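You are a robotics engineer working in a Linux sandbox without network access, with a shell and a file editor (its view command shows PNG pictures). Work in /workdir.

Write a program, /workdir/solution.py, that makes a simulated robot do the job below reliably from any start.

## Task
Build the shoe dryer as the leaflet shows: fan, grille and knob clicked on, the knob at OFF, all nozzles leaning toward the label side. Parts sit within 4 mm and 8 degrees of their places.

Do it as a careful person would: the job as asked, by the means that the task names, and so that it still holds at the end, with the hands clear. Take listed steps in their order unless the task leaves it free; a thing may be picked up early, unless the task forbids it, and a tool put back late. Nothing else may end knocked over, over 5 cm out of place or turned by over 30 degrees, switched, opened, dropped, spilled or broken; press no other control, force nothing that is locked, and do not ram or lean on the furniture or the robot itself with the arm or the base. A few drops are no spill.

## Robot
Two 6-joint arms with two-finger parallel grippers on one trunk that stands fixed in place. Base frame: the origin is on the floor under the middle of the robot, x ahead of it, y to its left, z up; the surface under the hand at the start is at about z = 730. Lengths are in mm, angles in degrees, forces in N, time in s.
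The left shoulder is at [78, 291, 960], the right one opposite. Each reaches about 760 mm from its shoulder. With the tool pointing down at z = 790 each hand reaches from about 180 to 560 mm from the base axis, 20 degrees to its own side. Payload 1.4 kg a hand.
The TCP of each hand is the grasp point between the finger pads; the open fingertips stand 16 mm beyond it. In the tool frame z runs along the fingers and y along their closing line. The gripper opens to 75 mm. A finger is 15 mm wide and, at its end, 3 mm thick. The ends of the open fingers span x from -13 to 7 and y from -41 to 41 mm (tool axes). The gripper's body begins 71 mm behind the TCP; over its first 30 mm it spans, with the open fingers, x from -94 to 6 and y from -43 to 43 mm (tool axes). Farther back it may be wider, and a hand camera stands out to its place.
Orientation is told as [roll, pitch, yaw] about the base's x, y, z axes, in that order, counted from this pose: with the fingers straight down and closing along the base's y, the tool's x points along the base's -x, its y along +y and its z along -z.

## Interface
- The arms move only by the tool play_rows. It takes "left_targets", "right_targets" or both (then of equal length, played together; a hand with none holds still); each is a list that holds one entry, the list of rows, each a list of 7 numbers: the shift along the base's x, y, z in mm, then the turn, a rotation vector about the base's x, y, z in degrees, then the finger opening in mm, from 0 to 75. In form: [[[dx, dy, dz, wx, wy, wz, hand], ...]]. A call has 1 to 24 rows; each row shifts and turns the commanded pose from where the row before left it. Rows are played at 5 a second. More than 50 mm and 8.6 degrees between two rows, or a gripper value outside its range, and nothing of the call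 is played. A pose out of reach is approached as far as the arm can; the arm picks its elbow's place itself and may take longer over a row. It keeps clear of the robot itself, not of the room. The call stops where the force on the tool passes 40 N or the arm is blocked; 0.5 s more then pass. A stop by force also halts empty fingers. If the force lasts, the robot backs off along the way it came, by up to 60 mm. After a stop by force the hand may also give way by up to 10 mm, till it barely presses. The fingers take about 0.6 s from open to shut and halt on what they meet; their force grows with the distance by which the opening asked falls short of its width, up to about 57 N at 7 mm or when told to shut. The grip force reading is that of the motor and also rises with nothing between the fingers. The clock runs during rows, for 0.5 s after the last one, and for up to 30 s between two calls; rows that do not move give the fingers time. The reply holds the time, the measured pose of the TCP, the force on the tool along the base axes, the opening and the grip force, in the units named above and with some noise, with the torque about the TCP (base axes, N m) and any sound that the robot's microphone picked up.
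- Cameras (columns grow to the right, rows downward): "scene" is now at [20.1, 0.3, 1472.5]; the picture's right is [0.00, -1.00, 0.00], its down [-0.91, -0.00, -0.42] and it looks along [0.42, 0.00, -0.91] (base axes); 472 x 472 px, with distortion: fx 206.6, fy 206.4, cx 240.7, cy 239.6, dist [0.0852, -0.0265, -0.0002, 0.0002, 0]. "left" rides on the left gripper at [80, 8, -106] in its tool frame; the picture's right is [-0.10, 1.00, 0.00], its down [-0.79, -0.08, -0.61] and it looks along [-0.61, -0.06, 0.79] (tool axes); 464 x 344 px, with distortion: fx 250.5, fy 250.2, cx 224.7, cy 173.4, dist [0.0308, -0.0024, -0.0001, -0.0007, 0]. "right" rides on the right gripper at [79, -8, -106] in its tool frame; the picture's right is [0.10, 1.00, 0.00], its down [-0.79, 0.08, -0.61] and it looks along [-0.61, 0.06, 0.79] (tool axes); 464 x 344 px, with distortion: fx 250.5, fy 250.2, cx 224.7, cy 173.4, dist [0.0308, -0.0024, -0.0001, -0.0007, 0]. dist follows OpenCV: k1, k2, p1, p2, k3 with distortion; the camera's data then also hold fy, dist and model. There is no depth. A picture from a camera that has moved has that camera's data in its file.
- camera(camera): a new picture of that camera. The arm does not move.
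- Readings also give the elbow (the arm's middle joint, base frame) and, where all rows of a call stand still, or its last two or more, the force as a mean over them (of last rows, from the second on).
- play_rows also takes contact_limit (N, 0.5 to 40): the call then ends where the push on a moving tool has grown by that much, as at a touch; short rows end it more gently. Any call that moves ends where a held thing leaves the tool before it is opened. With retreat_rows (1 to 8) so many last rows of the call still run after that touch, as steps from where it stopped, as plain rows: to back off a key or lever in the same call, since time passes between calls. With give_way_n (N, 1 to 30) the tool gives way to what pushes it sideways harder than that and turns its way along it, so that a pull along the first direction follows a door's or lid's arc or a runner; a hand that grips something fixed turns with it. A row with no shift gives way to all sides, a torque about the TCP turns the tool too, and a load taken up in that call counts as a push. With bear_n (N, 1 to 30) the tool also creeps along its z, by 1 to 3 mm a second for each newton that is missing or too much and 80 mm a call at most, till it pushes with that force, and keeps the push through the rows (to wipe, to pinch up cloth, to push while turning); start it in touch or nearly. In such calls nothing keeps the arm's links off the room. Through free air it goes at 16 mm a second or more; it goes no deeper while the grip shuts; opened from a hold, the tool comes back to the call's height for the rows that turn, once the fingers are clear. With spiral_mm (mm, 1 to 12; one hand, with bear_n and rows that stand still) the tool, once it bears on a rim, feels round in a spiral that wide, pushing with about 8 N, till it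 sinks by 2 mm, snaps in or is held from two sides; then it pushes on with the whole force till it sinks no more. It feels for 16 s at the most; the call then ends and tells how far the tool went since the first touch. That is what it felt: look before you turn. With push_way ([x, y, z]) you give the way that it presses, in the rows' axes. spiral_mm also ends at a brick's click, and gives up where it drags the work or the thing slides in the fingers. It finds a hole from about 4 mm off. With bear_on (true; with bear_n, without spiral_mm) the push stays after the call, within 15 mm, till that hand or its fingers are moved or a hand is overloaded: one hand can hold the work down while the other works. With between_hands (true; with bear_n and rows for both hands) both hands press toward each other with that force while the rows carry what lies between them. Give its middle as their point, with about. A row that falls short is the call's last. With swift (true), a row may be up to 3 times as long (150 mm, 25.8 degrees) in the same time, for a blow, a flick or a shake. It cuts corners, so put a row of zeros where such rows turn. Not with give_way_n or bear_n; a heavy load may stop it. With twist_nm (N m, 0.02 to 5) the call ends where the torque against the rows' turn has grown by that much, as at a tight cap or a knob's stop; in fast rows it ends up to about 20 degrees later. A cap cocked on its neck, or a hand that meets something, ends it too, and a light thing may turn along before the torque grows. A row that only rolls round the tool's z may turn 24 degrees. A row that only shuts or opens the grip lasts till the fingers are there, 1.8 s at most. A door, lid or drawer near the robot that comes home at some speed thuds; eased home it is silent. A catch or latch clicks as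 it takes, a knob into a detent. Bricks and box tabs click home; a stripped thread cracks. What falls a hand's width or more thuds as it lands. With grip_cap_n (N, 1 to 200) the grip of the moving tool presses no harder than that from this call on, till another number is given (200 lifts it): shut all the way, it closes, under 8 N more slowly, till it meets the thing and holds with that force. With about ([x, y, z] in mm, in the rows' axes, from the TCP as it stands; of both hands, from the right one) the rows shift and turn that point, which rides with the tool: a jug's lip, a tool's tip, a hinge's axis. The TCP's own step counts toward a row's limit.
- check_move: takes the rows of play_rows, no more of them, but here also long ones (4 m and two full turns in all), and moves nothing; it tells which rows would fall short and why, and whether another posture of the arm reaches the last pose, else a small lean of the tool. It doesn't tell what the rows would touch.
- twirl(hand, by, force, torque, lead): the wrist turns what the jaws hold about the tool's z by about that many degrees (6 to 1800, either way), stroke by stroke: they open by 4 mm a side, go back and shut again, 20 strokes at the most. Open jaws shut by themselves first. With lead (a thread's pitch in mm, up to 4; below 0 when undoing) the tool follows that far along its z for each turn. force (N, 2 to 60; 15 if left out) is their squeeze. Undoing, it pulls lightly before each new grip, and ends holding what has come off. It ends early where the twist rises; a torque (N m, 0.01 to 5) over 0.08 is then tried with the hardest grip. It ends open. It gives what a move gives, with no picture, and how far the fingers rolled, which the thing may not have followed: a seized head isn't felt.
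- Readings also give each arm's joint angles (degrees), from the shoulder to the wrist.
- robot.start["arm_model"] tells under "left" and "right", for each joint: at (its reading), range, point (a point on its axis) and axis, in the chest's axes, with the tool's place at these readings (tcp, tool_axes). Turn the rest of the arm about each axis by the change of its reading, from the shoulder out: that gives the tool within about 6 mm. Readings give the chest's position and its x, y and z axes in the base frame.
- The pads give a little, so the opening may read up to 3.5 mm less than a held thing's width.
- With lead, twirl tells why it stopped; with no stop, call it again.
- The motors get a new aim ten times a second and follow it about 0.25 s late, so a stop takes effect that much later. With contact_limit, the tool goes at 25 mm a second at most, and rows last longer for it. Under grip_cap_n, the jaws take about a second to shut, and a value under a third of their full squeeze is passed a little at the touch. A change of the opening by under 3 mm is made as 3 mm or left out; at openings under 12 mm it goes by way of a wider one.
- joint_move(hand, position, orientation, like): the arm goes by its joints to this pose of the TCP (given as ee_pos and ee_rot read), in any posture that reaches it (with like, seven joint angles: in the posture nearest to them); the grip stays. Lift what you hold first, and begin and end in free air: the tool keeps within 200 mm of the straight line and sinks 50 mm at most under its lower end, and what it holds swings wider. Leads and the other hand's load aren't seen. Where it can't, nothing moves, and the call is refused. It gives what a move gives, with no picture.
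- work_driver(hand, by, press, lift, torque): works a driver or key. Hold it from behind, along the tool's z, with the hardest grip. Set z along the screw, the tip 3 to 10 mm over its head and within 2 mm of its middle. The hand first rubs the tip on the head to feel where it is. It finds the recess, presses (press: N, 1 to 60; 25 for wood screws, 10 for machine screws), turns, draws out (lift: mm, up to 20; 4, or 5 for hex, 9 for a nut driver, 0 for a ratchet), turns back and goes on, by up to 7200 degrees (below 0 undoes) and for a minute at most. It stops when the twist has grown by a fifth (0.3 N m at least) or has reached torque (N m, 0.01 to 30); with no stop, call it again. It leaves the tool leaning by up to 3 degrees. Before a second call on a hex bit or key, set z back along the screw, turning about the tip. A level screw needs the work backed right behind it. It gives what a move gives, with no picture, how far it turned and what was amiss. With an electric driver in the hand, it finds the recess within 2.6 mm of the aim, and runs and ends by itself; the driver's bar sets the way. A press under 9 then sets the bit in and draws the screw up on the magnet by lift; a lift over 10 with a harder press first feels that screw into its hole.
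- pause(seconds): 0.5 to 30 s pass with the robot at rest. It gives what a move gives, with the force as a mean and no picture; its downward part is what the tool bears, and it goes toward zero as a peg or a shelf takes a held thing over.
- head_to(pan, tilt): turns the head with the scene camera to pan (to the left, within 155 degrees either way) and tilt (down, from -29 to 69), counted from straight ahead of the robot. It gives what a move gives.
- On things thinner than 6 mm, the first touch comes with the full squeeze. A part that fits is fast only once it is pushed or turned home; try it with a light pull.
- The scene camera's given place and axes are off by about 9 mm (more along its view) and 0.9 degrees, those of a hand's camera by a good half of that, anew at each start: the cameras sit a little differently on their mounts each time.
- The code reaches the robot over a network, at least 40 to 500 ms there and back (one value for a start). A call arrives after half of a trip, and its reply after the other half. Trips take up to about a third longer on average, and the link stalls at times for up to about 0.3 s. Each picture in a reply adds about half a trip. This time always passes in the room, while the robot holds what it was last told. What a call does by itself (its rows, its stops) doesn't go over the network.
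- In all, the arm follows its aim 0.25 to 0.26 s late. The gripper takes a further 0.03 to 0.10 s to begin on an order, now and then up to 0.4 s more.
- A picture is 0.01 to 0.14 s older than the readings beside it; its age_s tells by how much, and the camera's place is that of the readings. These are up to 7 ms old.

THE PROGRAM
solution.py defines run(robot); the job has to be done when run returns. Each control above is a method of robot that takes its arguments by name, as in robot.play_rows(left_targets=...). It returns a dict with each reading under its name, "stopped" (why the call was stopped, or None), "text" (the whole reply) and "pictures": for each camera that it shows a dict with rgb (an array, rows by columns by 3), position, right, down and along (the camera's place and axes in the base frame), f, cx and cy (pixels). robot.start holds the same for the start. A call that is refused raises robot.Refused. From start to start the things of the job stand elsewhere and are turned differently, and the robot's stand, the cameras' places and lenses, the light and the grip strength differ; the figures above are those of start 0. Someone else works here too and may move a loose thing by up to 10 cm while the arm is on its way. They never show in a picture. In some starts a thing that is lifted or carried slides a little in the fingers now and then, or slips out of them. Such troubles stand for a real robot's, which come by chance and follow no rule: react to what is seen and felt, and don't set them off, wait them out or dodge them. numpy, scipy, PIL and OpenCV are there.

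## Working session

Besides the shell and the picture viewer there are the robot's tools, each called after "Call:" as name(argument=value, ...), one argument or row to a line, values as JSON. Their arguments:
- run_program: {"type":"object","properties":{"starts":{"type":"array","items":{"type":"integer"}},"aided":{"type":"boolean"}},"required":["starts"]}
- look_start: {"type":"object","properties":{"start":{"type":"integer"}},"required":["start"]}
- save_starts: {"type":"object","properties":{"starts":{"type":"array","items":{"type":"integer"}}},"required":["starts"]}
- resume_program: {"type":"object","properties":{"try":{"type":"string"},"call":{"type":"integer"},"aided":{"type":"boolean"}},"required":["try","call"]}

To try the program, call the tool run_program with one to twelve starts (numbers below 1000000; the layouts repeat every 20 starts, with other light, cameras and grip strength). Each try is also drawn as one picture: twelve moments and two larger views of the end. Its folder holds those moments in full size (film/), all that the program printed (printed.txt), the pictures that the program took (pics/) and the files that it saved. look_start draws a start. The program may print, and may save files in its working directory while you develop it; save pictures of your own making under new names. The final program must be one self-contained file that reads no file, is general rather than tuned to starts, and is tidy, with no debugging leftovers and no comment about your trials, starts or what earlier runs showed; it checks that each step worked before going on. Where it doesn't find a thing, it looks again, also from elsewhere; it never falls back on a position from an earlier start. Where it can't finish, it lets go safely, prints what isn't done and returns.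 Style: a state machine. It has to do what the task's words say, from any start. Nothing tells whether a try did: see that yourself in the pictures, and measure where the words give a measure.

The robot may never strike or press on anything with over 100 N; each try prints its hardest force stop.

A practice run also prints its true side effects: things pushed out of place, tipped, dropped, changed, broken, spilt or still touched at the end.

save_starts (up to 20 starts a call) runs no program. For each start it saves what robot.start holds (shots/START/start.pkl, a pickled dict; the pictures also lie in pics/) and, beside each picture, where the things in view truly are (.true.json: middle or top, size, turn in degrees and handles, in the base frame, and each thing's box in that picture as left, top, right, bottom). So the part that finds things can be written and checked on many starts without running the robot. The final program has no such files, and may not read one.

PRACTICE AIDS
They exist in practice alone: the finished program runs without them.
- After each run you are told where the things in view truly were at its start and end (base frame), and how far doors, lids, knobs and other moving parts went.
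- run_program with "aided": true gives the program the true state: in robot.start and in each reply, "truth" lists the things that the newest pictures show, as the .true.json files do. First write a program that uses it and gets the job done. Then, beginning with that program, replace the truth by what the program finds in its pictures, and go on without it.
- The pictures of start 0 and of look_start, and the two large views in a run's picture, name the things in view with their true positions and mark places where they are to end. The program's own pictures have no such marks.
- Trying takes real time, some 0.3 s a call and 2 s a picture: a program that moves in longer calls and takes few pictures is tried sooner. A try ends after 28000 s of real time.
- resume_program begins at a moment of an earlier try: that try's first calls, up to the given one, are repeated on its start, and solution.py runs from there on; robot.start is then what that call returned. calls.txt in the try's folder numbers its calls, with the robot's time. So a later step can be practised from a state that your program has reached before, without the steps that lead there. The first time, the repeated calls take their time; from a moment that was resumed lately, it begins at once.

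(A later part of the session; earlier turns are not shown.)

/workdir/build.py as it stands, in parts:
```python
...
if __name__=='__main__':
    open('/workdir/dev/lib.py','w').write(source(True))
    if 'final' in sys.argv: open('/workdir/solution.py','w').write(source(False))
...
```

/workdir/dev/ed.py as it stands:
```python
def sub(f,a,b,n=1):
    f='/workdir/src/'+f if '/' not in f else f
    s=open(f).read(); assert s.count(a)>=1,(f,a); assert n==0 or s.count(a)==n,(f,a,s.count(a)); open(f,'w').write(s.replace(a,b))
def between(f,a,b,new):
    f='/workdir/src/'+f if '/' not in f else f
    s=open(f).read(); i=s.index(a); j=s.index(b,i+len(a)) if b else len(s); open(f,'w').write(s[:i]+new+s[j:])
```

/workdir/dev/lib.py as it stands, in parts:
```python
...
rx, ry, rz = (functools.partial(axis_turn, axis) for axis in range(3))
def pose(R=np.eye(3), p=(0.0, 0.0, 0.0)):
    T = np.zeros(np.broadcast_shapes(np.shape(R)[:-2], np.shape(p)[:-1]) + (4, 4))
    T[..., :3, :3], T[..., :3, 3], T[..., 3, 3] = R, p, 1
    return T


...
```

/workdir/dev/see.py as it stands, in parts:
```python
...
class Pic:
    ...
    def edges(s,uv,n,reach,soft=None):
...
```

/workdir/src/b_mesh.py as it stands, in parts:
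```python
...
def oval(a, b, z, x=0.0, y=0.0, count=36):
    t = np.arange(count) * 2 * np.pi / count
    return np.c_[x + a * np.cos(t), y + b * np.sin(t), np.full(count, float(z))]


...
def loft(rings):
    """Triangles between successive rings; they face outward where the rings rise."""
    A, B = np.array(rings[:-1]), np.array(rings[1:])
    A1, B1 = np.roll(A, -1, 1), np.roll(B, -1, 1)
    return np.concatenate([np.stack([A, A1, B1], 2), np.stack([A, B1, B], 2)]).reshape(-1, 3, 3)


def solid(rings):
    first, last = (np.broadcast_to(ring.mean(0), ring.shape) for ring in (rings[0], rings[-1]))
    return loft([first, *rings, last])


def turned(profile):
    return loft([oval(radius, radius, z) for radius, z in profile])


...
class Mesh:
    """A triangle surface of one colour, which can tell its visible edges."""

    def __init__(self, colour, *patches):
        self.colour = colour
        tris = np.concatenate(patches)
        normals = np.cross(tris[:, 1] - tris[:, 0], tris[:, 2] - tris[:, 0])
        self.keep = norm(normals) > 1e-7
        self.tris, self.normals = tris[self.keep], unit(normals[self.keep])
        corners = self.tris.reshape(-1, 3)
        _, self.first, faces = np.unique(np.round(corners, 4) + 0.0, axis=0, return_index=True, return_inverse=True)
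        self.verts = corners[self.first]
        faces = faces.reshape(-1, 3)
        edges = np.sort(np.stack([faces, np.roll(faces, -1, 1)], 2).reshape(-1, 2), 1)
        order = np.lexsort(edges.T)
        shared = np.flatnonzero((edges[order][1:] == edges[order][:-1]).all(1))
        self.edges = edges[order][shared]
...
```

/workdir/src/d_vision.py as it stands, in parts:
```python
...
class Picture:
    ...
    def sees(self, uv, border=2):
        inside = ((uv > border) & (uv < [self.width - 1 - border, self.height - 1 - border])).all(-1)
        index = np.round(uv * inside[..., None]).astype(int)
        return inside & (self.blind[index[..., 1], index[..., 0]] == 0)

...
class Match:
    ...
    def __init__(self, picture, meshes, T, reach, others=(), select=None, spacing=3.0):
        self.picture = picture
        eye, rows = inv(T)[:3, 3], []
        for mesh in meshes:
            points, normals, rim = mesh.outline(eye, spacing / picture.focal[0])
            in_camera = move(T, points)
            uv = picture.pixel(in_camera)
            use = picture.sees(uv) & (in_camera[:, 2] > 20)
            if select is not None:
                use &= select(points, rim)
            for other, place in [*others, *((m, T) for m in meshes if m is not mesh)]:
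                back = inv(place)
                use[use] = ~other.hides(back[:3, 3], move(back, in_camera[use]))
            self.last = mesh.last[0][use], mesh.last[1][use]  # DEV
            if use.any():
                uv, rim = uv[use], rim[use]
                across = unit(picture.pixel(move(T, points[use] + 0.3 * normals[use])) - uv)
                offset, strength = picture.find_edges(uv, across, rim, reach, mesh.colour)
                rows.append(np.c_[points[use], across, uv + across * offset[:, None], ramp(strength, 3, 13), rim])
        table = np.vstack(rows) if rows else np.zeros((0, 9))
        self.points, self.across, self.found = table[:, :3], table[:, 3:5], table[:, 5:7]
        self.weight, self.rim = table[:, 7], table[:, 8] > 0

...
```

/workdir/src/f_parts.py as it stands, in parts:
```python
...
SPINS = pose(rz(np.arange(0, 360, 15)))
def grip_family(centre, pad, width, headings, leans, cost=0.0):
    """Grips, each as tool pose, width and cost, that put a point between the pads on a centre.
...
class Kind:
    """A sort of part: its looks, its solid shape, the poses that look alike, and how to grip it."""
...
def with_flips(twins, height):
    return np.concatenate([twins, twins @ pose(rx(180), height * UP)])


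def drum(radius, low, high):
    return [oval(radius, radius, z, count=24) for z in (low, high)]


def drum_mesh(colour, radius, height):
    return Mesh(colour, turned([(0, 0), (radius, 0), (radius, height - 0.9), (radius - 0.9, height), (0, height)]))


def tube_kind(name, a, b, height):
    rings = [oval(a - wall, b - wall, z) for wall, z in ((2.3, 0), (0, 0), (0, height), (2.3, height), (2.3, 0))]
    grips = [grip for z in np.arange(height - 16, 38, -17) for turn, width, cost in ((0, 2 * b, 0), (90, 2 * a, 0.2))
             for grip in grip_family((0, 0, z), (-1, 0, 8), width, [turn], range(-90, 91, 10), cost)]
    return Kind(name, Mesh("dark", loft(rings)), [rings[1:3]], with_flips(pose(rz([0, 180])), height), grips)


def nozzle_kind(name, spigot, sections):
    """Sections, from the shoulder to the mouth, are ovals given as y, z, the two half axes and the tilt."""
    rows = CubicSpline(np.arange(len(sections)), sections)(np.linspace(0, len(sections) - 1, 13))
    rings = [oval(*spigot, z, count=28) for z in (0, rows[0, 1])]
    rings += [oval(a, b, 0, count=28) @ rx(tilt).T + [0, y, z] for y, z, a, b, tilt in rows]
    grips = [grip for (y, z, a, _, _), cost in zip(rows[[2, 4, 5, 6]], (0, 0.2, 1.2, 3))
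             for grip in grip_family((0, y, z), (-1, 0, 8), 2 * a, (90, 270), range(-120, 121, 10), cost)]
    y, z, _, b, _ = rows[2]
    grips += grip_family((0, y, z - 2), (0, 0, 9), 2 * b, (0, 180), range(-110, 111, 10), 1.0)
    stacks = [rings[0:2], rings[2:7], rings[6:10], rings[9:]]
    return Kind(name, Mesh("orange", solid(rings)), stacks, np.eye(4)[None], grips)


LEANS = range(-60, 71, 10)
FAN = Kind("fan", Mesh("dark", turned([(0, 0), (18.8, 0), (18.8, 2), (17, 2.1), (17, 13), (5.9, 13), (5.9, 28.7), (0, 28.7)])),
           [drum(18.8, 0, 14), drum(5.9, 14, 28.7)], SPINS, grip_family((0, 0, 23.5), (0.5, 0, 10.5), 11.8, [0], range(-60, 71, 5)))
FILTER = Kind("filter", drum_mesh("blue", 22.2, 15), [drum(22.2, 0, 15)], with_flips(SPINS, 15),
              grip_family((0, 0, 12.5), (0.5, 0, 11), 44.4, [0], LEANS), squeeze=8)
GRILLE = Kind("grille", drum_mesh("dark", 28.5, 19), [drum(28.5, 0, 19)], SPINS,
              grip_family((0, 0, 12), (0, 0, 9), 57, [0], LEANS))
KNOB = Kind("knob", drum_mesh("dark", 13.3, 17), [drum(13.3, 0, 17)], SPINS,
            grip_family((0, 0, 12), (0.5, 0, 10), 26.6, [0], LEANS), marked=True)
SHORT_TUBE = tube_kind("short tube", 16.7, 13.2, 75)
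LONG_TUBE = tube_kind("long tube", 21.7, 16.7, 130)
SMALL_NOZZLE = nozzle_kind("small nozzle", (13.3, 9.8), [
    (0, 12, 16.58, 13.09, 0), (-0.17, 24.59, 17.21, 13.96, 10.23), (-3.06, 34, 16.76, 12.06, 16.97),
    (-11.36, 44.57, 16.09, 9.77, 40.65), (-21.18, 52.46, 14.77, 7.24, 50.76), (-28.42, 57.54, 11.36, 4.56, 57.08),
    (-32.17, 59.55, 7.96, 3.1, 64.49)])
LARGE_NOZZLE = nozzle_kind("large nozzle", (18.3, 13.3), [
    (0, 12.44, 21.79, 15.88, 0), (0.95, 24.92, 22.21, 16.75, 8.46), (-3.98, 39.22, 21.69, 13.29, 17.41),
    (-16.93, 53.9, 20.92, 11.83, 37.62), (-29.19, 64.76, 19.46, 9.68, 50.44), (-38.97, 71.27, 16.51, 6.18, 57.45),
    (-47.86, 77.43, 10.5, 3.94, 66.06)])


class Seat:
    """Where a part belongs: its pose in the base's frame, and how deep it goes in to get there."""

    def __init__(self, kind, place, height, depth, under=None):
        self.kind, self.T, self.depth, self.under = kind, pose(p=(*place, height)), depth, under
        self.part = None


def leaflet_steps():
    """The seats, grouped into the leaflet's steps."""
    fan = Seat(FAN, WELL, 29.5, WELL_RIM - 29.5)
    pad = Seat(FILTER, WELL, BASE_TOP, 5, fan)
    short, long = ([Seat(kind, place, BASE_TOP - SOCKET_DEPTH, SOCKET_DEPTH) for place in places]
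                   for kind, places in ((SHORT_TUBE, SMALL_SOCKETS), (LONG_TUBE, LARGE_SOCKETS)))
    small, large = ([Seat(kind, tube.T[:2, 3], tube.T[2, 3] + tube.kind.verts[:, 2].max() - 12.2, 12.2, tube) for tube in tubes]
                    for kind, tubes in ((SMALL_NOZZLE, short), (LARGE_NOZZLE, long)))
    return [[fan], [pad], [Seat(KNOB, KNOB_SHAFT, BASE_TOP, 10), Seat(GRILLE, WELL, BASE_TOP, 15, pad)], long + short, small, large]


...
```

View /workdir/v/a.png

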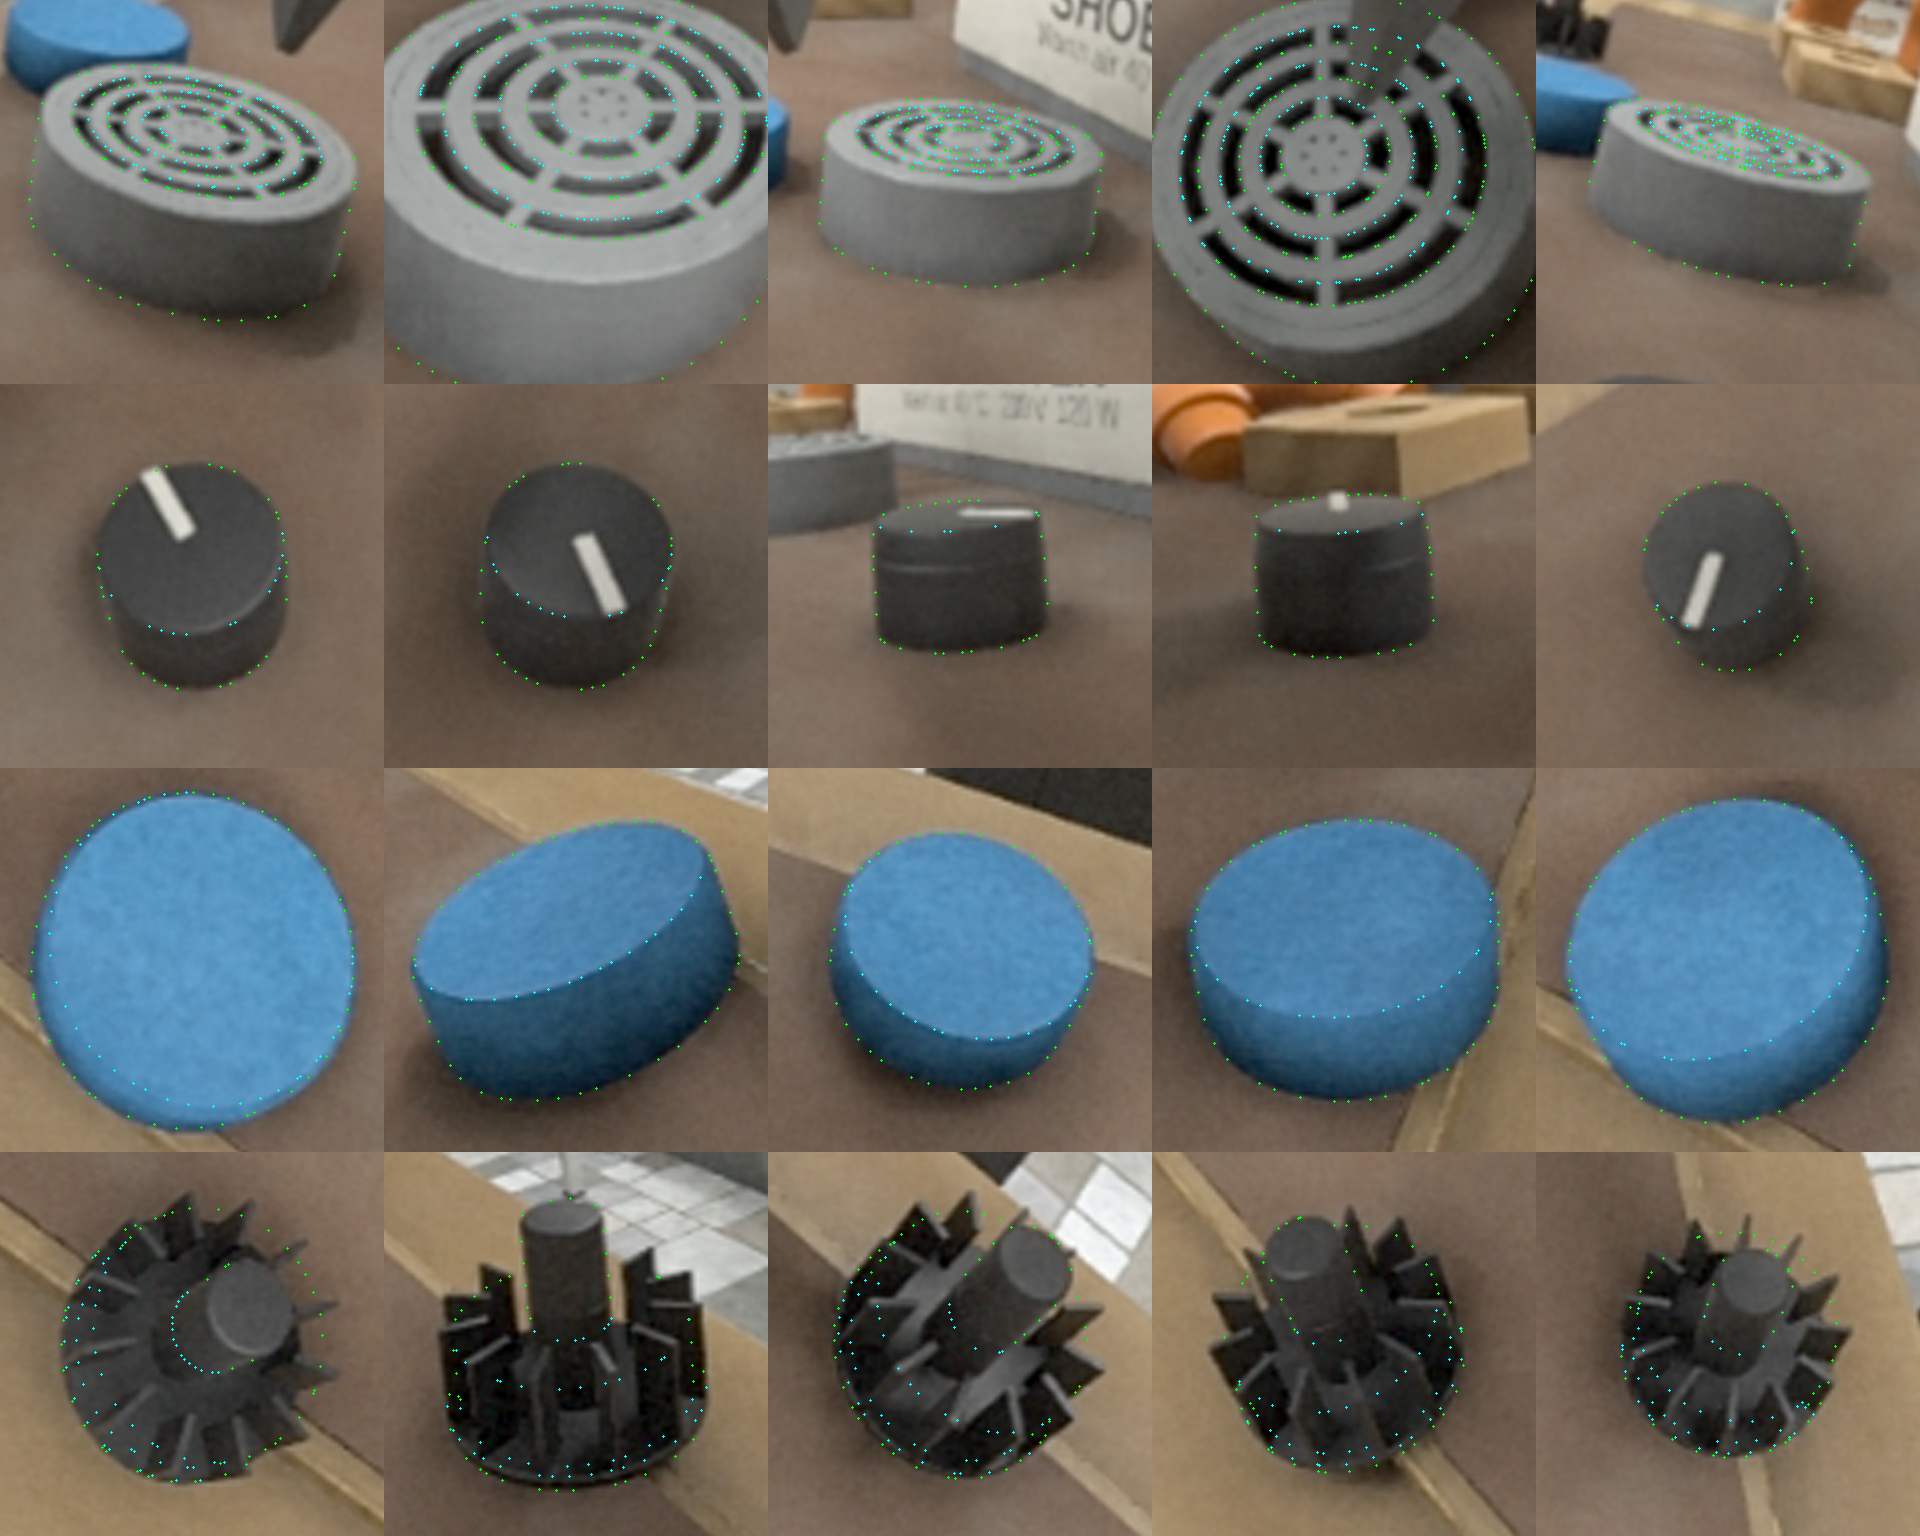

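```bash
cd /workdir; cat > /tmp/e.py <<'E'
import sys;sys.path.insert(0,'/workdir/dev')
from ed import *
sub('b_mesh.py','''    """A triangle surface of one colour, which can tell its visible edges."""

    def __init__(self, colour, *patches):
        self.colour = colour
''','''    """A triangle surface of one colour, which can tell its visible edges.

    Between the two heights given as vague, it only sketches the real shape.
    """

    def __init__(self, colour, *patches, vague=(0, 0)):
        self.colour, self.vague = colour, vague
''')
sub('d_vision.py','''            use = picture.sees(uv) & (in_camera[:, 2] > 20)
''','''            use = picture.sees(uv) & (in_camera[:, 2] > 20) & ((points[:, 2] <= mesh.vague[0]) | (points[:, 2] >= mesh.vague[1]))
''')
between('f_parts.py','def drum_mesh','class Seat','''def tube_kind(name, a, b, height):
    profile = [(2.35, 0), (1.8, 0), (0, 2.3), (0, height - 2.3), (1.8, height), (2.35, height), (2.35, 0)]
    mesh = Mesh("dark", loft([oval(a - inset, b - inset, z) for inset, z in profile]))
    grips = [grip for z in np.arange(height - 16, 38, -17) for turn, width, cost in ((0, 2 * b, 0), (90, 2 * a, 0.2))
             for grip in grip_family((0, 0, z), (-1, 0, 8), width, [turn], range(-90, 91, 10), cost)]
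    return Kind(name, mesh, [[oval(a, b, 0), oval(a, b, height)]], with_flips(pose(rz([0, 180])), height), grips)


def nozzle_kind(name, spigot, sections):
    """Sections, from the shoulder to the mouth, are ovals given as y, z, the two half axes and the tilt."""
    rows = CubicSpline(np.arange(len(sections)), sections)(np.linspace(0, len(sections) - 1, 16))
    rings = [oval(spigot[0] - inset, spigot[1] - inset, z, count=28) for inset, z in ((1.85, 0), (0, 3.4), (0, SPIGOT))]
    rings += [oval(a, b, 0, count=28) @ rx(tilt).T + [0, y, z] for y, z, a, b, tilt in rows]
    grips = [grip for (y, z, a, _, _), cost in zip(rows[[2, 5, 7, 8]], (0, 0.2, 1.2, 3))
             for grip in grip_family((0, y, z), (-1, 0, 8), 2 * a, (90, 270), range(-120, 121, 10), cost)]
    y, z, _, b, _ = rows[2]
    grips += grip_family((0, y, z - 1), (0, 0, 9), 2 * b, (0, 180), range(-110, 111, 10), 1.0)
    stacks = [rings[0:3], rings[3:9], rings[8:13], rings[12:]]
    return Kind(name, Mesh("orange", solid(rings)), stacks, np.eye(4)[None], grips)


SPIGOT = 14.0
LEANS = range(-60, 71, 10)
FAN = Kind("fan", Mesh("dark", turned([(0, 0), (18.8, 0), (18.8, 2), (17, 2.1), (17, 13), (5.9, 13), (5.9, 28.9), (0, 28.9)]),
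                       vague=(1, 15)),
           [drum(18.8, 0, 14), drum(5.9, 14, 28.9)], SPINS, grip_family((0, 0, 23.5), (0.5, 0, 10.5), 11.8, [0], range(-60, 71, 5)))
FILTER = Kind("filter", Mesh("blue", turned([(0, 0), (21.4, 0), (22.4, 2.5), (22.4, 12.5), (21.4, 15), (0, 15)])),
              [drum(22.4, 0, 15)], with_flips(SPINS, 15), grip_family((0, 0, 12.5), (0.5, 0, 11), 44.8, [0], LEANS), squeeze=8)
GRILLE = Kind("grille", Mesh("dark", turned([(0, 17), (26, 17), (26, 0), (28.6, 0), (28.6, 19), (0, 19)])),
              [drum(28.6, 0, 19)], SPINS, grip_family((0, 0, 12), (0, 0, 9), 57, [0], LEANS))
KNOB = Kind("knob", Mesh("dark", turned([(0, 0), (13.3, 0), (13.3, 11), (12.9, 16.9), (0, 16.9)])),
            [drum(13.3, 0, 16.9)], SPINS, grip_family((0, 0, 12), (0.5, 0, 10), 26.6, [0], LEANS), marked=True)
SHORT_TUBE = tube_kind("short tube", 17.0, 13.45, 75)
LONG_TUBE = tube_kind("long tube", 21.9, 16.9, 130)
SMALL_NOZZLE = nozzle_kind("small nozzle", (13.3, 9.85), [
    (0, SPIGOT, 17.0, 13.5, 0), (-0.25, 25.95, 17.08, 13.45, 12.3), (-4.17, 36.35, 16.64, 11.38, 16.1),
    (-13.9, 46.73, 15.97, 9.23, 37.0), (-23.5, 54.2, 14.07, 6.63, 50.8), (-32.06, 59.92, 8.3, 2.79, 55.6)])
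LARGE_NOZZLE = nozzle_kind("large nozzle", (18.3, 13.35), [
    (0, SPIGOT, 22.03, 17.03, 0), (-1.27, 30.7, 21.97, 16.27, 12.8), (-8.33, 43.96, 21.38, 13.58, 20.7),
    (-20.64, 56.49, 20.68, 11.18, 43.4), (-34.36, 67.32, 18.53, 8.48, 49.2), (-48.0, 76.91, 10.88, 3.43, 55.1)])


''')
sub('f_parts.py','- 12.2, 12.2, tube)','- SPIGOT, SPIGOT, tube)')
E
python3 /tmp/e.py; python3 build.py; cat src/e_rig.py src/i_eyes.py
```

```text
# ---------------------------------------------------------------- calibration

TABLE_LEVEL = 730.0
MIDDLE_POSTURE = np.array([0.0, 30.0, 80.0, 70.0, 0.0, 0.0])
WANDER = np.array([0.08, 0.08, 0.12, 0.17, 0.17, 0.17])


def gravity_levers(side, q):
    """The hand's lever arms about the shoulder, the elbow and the two wrist joints, near 1 in size."""
    T, places, swing_axis = arm_chain(side, q)
    middle = T[..., :3, 3] - T[..., :3, :3] @ [40, 0, 100]
    axes = [rz(q[..., 0])[..., 1]] * 3 + [swing_axis]
    return np.stack([-np.cross(axis, middle - place)[..., 2] / scale
                     for axis, place, scale in zip(axes, places, (400, 300, 100, 70))], -1)


class Rig:
    """A Kalman filter for the arms' errors, the scene camera's error and the fixtures' places.

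    Each arm has joint offsets, sag gains, play in the wrist, a twist of its root, a twist of its
    hand, and further joint offsets that wander with the posture.
    """

    SIZE = 76
    ARM = {"left": slice(0, 30), "right": slice(30, 60)}
    SCENE = slice(60, 66)
    LEVEL = 66
    PLACE = {"base": slice(67, 70), "board": slice(70, 73), "leaflet": slice(73, 76)}
    ARM_GUESS = np.r_[np.zeros(6), 0.5, 0, 0.4, 0.2, 0.12, 0.12, 0, 0, 0, 0, -0.8, 0, np.zeros(12)]
    ARM_DOUBT = np.r_[0.7, 0.7, 0.9, 2.5, 2.5, 2.5, 0.3, 0.4, 0.4, 0.4, 0.1, 0.1,
                      4, 3, 4, 0.35, 0.6, 0.1, 1, 1, 1, 0.2, 0.2, 0.1, WANDER]
    PLACE_DOUBT = np.array([14.0, 14.0, 3.0])

    def __init__(self, start):
        self.state = np.r_[self.ARM_GUESS, self.ARM_GUESS, np.zeros(6), TABLE_LEVEL, np.tile([3000.0, 0, 0], 3)]
        self.doubt = spread(*self.ARM_DOUBT, *self.ARM_DOUBT, 5, 5, 10, 0.6, 0.6, 0.6, 1.5, *np.tile(self.PLACE_DOUBT, 3))
        self.last_joints = {side: np.full(6, 1e3) for side in SIDE}
        self.told_mount = {side: inv(read_pose(start, side)) @ Picture(side, start["pictures"][side]).told for side in SIDE}
        self.mount = dict(self.told_mount)

    def put(self, name, place):
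        """Sets a fixture's x, y and heading anew, with the doubt of a rough search."""
        where = self.PLACE[name]
        self.state[where] = place
        self.doubt[where, :] = self.doubt[:, where] = 0
        self.doubt[where, where] = spread(*self.PLACE_DOUBT)

    @property
    def level(self):
        return self.state[self.LEVEL]

    def place(self, name, state=None):
        state = self.state if state is None else state
        x, y, turn = np.moveaxis(state[..., self.PLACE[name]], -1, 0)
        return pose(rz(turn), np.stack([x, y, state[..., self.LEVEL] + BOARD_TOP * (name == "base")], -1))

    def _memory(self, side, q):
        return np.exp(-norm((q - self.last_joints[side]) * [1, 1, 1, 0.5, 0.4, 0.3]) / 25)

    def _ends(self, side, arm):
        """The twists before and after the chain of joints. In a middle posture the offsets hardly shift the tool."""
        shift = forward(side, MIDDLE_POSTURE + arm[..., :6])[..., :3, 3] - forward(side, MIDDLE_POSTURE)[:3, 3]
        root = pose(p=arm_root(side))
        return shifted(root @ twist(arm[..., 12:18]) @ inv(root), -shift), twist(arm[..., 18:24])

    def _give(self, side, q, arm):
        """The joints' errors that depend on the posture."""
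        levers = gravity_levers(side, q + arm[..., :6])
        give = arm[..., 24:] * self._memory(side, q)[..., None]
        give[..., 1:5] += arm[..., 6:10] * levers
        give[..., 3:5] += arm[..., 10:12] * np.tanh(8 * levers[..., 2:])
        return give

    def tool(self, side, q, state=None):
        """The tool's true pose at these joint readings."""
        arm = (self.state if state is None else state)[..., self.ARM[side]]
        root, hand = self._ends(side, arm)
        return root @ forward(side, q + arm[..., :6] + self._give(side, q, arm)) @ hand

    def aim(self, side, T, rough=False):
        """The joint readings at which the tool truly has the pose T."""
        arm = self.state[self.ARM[side]]
        root, hand = self._ends(side, arm)
        q = inverse(side, inv(root) @ T @ inv(hand)) - arm[:6]
        return q if rough else q - self._give(side, q - self._give(side, q, arm), arm)

    def reach(self, side, T):
        """Rough joint readings for tool poses, and the degrees left to a limit, as read or truly."""
        q = self.aim(side, T, rough=True)
        return q, np.minimum(joint_room(q), joint_room(q + self.state[self.ARM[side]][:6]))

    def links(self, side, q):
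        """Spheres round the arm's links at these joint readings."""
        arm = self.state[self.ARM[side]]
        centres, radii = arm_beads(side, q + arm[:6])
        return move(self._ends(side, arm)[0], centres), radii

    def camera(self, picture, state=None):
        state = self.state if state is None else state
        if picture.camera == "scene":
            return picture.told @ twist(state[..., self.SCENE])
        return self.tool(picture.camera, picture.joints, state) @ self.mount[picture.camera]

    def fit_mount(self, side, pictures, rng=None):
        """Finds where a hand's camera sits from the fingers in its pictures; with rng, from scratch."""
        opening = round(float(np.median([picture.opening for picture in pictures])), 1)
        fingers, bare = [finger_mesh(opening)], [copy.copy(picture) for picture in pictures]
        for picture in bare:
            picture.blind = np.zeros_like(picture.blind)
        told, doubt = inv(self.told_mount[side]), spread(6, 4, 7, 0.4, 0.4, 0.4)
        start = search_pose(bare[0], fingers, told, doubt, rng) if rng else inv(self.mount[side])
        fit = Fit([(picture, np.eye(4), (), 0.03) for picture in bare], fingers, start, doubt,
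                  (6, 4, 3, 2), told, finger_outline(opening))
        if fit.quality > 0.5:
            self.mount[side] = inv(fit.T)
        return fit.quality > 0.5

    def drift(self, picture):
        """Lets the wandering offsets fade as the arm has moved to this picture's posture."""
        if picture.camera in SIDE:
            where = slice(self.ARM[picture.camera].stop - 6, self.ARM[picture.camera].stop)
            kept = min(self._memory(picture.camera, picture.joints), 0.97)
            self.state[where] *= kept
            self.doubt[where, :] *= kept
            self.doubt[:, where] *= kept
            self.doubt[where, where] += (1 - kept ** 2) * spread(*WANDER)
            self.last_joints[picture.camera] = picture.joints

    def observe(self, picture, name, others, rng):
        """Learns from a fixture in a picture. Tells whether it was where expected, or None if out of view."""
        states = self.state + np.vstack([np.zeros(self.SIZE), 0.01 * np.eye(self.SIZE)])
        seen = inv(self.camera(picture, states)) @ self.place(name, states)
        slopes = untwist(inv(seen[0]) @ seen[1:]).T / 0.01
        coarse = 3 if picture.camera == "scene" or name == "leaflet" else 1
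        meshes, T = FIXTURES[name].meshes, seen[0]
        sample = Match(picture, meshes[:1], T, 2, others, spacing=6)
        if len(sample.points) < 20:
            return None
        noise = spread_about(sample.points.mean(0), *coarse * np.array([0.3, 0.3, 0.4, 0.1, 0.1, 0.07]))
        doubt = slopes @ self.doubt @ slopes.T + noise
        pull = sample.slopes(T)
        blur = np.sqrt(np.percentile(dot(pull @ doubt, pull), 90))
        start = search_pose(picture, meshes[:1], T, 2 * doubt, rng) if blur > 1.5 else T
        fit = Fit([(picture, np.eye(4), others, 0.01)], meshes, start, doubt, (6, 4, 3, 2, 2), T)
        change = untwist(inv(T) @ fit.T)
        surprise = change @ np.linalg.solve(doubt, change)
        self.note = name, fit.count, *np.round([fit.quality, surprise, blur], 2).tolist()  # DEV
        if fit.count < 30:
            return None
        if fit.quality < 0.45 or surprise > 45:
            return False
        gain = self.doubt @ slopes.T @ np.linalg.inv(doubt)
        self.state += gain @ change
        self.doubt -= gain @ (doubt - fit.doubt) @ gain.T
        self.doubt = (self.doubt + self.doubt.T) / 2
        return True


# ---------------------------------------------------------------- the table seen from above

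PLAN_STEP = 4.0
PLAN_X = np.arange(100, 1000, PLAN_STEP)
PLAN_Y = np.arange(-760, 760, PLAN_STEP)


def plan_points(z):
    x, y = np.meshgrid(PLAN_X, PLAN_Y, indexing="ij")
    return np.dstack([x, y, z + 0 * x])


def search_plan(picture, tone, z, patches, turns):
    """Place and heading at which weighted level polygons suit a tone of the picture best."""
    uv = picture.project(plan_points(z))
    plan = ((picture.sample(tone, uv) - 0.5) * picture.sees(uv)).astype(np.float32)
    half = int(max(norm(polygon[:, :2]).max() for polygon, _ in patches) / PLAN_STEP) + 1
    best = (-np.inf,)
    for turn in turns:
        pattern = np.zeros((2 * half + 1,) * 2, np.float32)
        for polygon, weight in patches:
            corners = (polygon @ rz(turn).T)[:, 1::-1] / PLAN_STEP + half
            cv2.fillConvexPoly(pattern, np.round(corners * 8).astype(np.int32), weight, shift=3)
        _, score, _, (column, row) = cv2.minMaxLoc(cv2.filter2D(plan, -1, pattern, borderType=cv2.BORDER_CONSTANT))
        best = max(best, (score, PLAN_X[row], PLAN_Y[column], turn))
    return np.array(best[1:])


def search_base(picture, level):
    holes = [(oval(20, 15, 0, *at), -5) for at in LARGE_SOCKETS] + [(oval(15, 12, 0, *at), -5) for at in SMALL_SOCKETS]
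    patches = [(rounded(172, 117, 40, 0), -1.5), (rounded(144, 89, 23, 0), 0), (rounded(136, 81, 20, 0), 1),
               (oval(21, 21, 0, *WELL), -2), *holes]
    whiteness = picture.tones["white"] * ramp(picture.bright, 0.6, 0.9)
    return search_plan(picture, whiteness, level + BOARD_TOP + BASE_TOP, patches, np.arange(-180, 180, 3))


def search_board(picture, level):
    patches = [(rounded(450, 190, 5, 0), 1), (rounded(420, 160, 5, 0), -1), (rounded(390, 130, 5, 0), 0)]
    patches += [(rounded(32, 26, 3, 0, x, y), 2) for x, y, _, _ in BLOCKS]
    wood = 0.5 + (picture.tones["wood"] - 0.5) * (1 - picture.tones["white"]) * (1 - picture.tones["dark"])
    return search_plan(picture, wood, level + BOARD_TOP + 4, patches, np.r_[-110:-69:2, 70:111:2])


def search_leaflet(picture, level):
    patches = [(rounded(50, 245, 2, 0, 15), -1.5), (rounded(35, 212, 2, 0, 35), 1)]
    paper = 0.5 + (picture.tones["white"] - picture.tones["wood"]) / 2
    return search_plan(picture, paper, level, patches, np.arange(-24, 25, 2))
# ---------------------------------------------------------------- looking


class Eyes:
    """Takes pictures, masks the robot in them, and keeps the calibration up to date from them."""

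    def __init__(self, robot, world, arms, rng):
        self.robot, self.world, self.rig, self.arms, self.rng = robot, world, world.rig, arms, rng
        self.white = {}

    def shoot(self, camera):
        picture = Picture(camera, self.robot.camera(camera=camera)["pictures"][camera])
        picture.postures = {side: arm.joints for side, arm in self.arms.items() if side != camera}
        if camera in SIDE:
            picture.opening = self.arms[camera].width
            picture.joints = inverse(camera, picture.told @ inv(self.rig.told_mount[camera]))
        self.prepare(picture)
        return picture

    def prepare(self, picture):
        """Gives a picture its best known pose, its mask and its tones."""
        picture.T = self.rig.camera(picture)
        edges = [np.linspace(a, b, 40) for a, b in itertools.combinations(TRUNK.verts, 2)]
        blind = picture.cover(inv(picture.T), [np.vstack(edges)])
        for side, q in picture.postures.items():
            hand = move(self.rig.tool(side, q), [(-30, y, z) for y in (-35, 35) for z in (-15, -70)] + [(-44, 0, -150), (70, 0, -112)])
            blind |= picture.cover_beads(*self.rig.links(side, q)) | picture.cover_beads(hand, np.full(len(hand), 60))
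        if picture.camera in SIDE:
            blind |= picture.cover(inv(self.rig.mount[picture.camera]), gripper_pieces(picture.opening), grow=3)
        picture.blind = blind
        if picture.camera in self.white:
            picture.shade(self.white[picture.camera])

    def balance(self, picture):
        """Takes a camera's white from the top of the base."""
        top = box(np.arange(-110, 111, 10), np.arange(-60, 61, 10), [BASE_TOP])
        self.white[picture.camera] = picture.white_at(move(self.rig.place("base"), top))
        picture.shade(self.white[picture.camera])

    def screens(self, picture, skip=()):
        """The meshes that can hide things in a picture, posed in its camera."""
        back = inv(picture.T)
        found = [(FIXTURES[name].meshes[0], back @ self.rig.place(name)) for name in ("base", "board") if name not in skip]
        return found + [(part.kind.meshes[0], back @ part.T) for part in self.world.parts
                        if part.T is not None and part not in skip]

    def learn(self, picture, names=("base", "board"), more=()):
        """Updates the calibration from the fixtures in a picture; tells for each whether it fitted."""
        self.rig.drift(picture)
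        results = {}
        for name in names:
            results[name] = self.rig.observe(picture, name, [*self.screens(picture, [name]), *more], self.rng)
            picture.T = self.rig.camera(picture)
            if results[name] is not None: picture.notes = getattr(picture, 'notes', []) + [(results[name], *self.rig.note)]  # DEV
        return results

    def find_fixtures(self):
        """Finds the base, the board and the leaflet in a new picture of the scene camera."""
        picture = self.shoot("scene")
        middle = plan_points(self.rig.level + BASE_TOP)[40:150:2, 100:280:2].reshape(-1, 3)
        uv = picture.project(middle)
        colours = picture.sample(picture.image, uv[None])[0][picture.sees(uv)]
        picture.shade(np.median(colours[np.argsort(colours.min(1))[-len(colours) // 20:]], 0))
        self.rig.put("base", search_base(picture, self.rig.level))
        self.balance(picture)
        self.rig.put("board", search_board(picture, self.rig.level))
        self.rig.put("leaflet", search_leaflet(picture, self.rig.level))
        return picture, self.learn(picture, ("board", "base", "leaflet"))

    def survey(self, side):
        """Pictures of the base and of this arm's half of the table, from postures that differ widely."""
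        arm, pictures = self.arms[side], []
        base, board = self.rig.place("base")[:3, 3], self.rig.place("board")[:3, 3]
        spots = [(-110, 60), (-90, 260), (-60, 440), (130, 420), (170, 200), (20, 250)]
        targets = [base + BASE_TOP * UP] * 3 + [board + [x, y * SIDE[side], 25] for x, y in spots]

        def cost(postures, eyes):
            novelty = [norm((postures - picture.joints) * [1, 1, 1, 1, 1, 0.6]) for picture in pictures]
            return norm(eyes - target) / 6 + 0.1 * abs(postures[:, 5]) - np.min([*novelty, np.full(len(eyes), 55)], 0)

        for target in targets:
            if not arm.go_view(target, (220, 460), cost, (40, 88), skip=["base", "board"]):
                continue
            picture = self.shoot(side)
            if not pictures:
                self.balance(picture)
                if not self.rig.fit_mount(side, [picture], self.rng):
                    continue
                self.prepare(picture)
            self.learn(picture)
            pictures.append(picture)
        return pictures

    def review(self, pictures):
        """Goes through the survey's pictures once more, now that the estimates are close."""
        for picture in pictures:
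            self.rig.last_joints = {side: np.full(6, 1e3) for side in SIDE}
            self.prepare(picture)
            self.learn(picture, ("board", "base", "leaflet") if picture.camera == "scene" else ("base", "board"))
```

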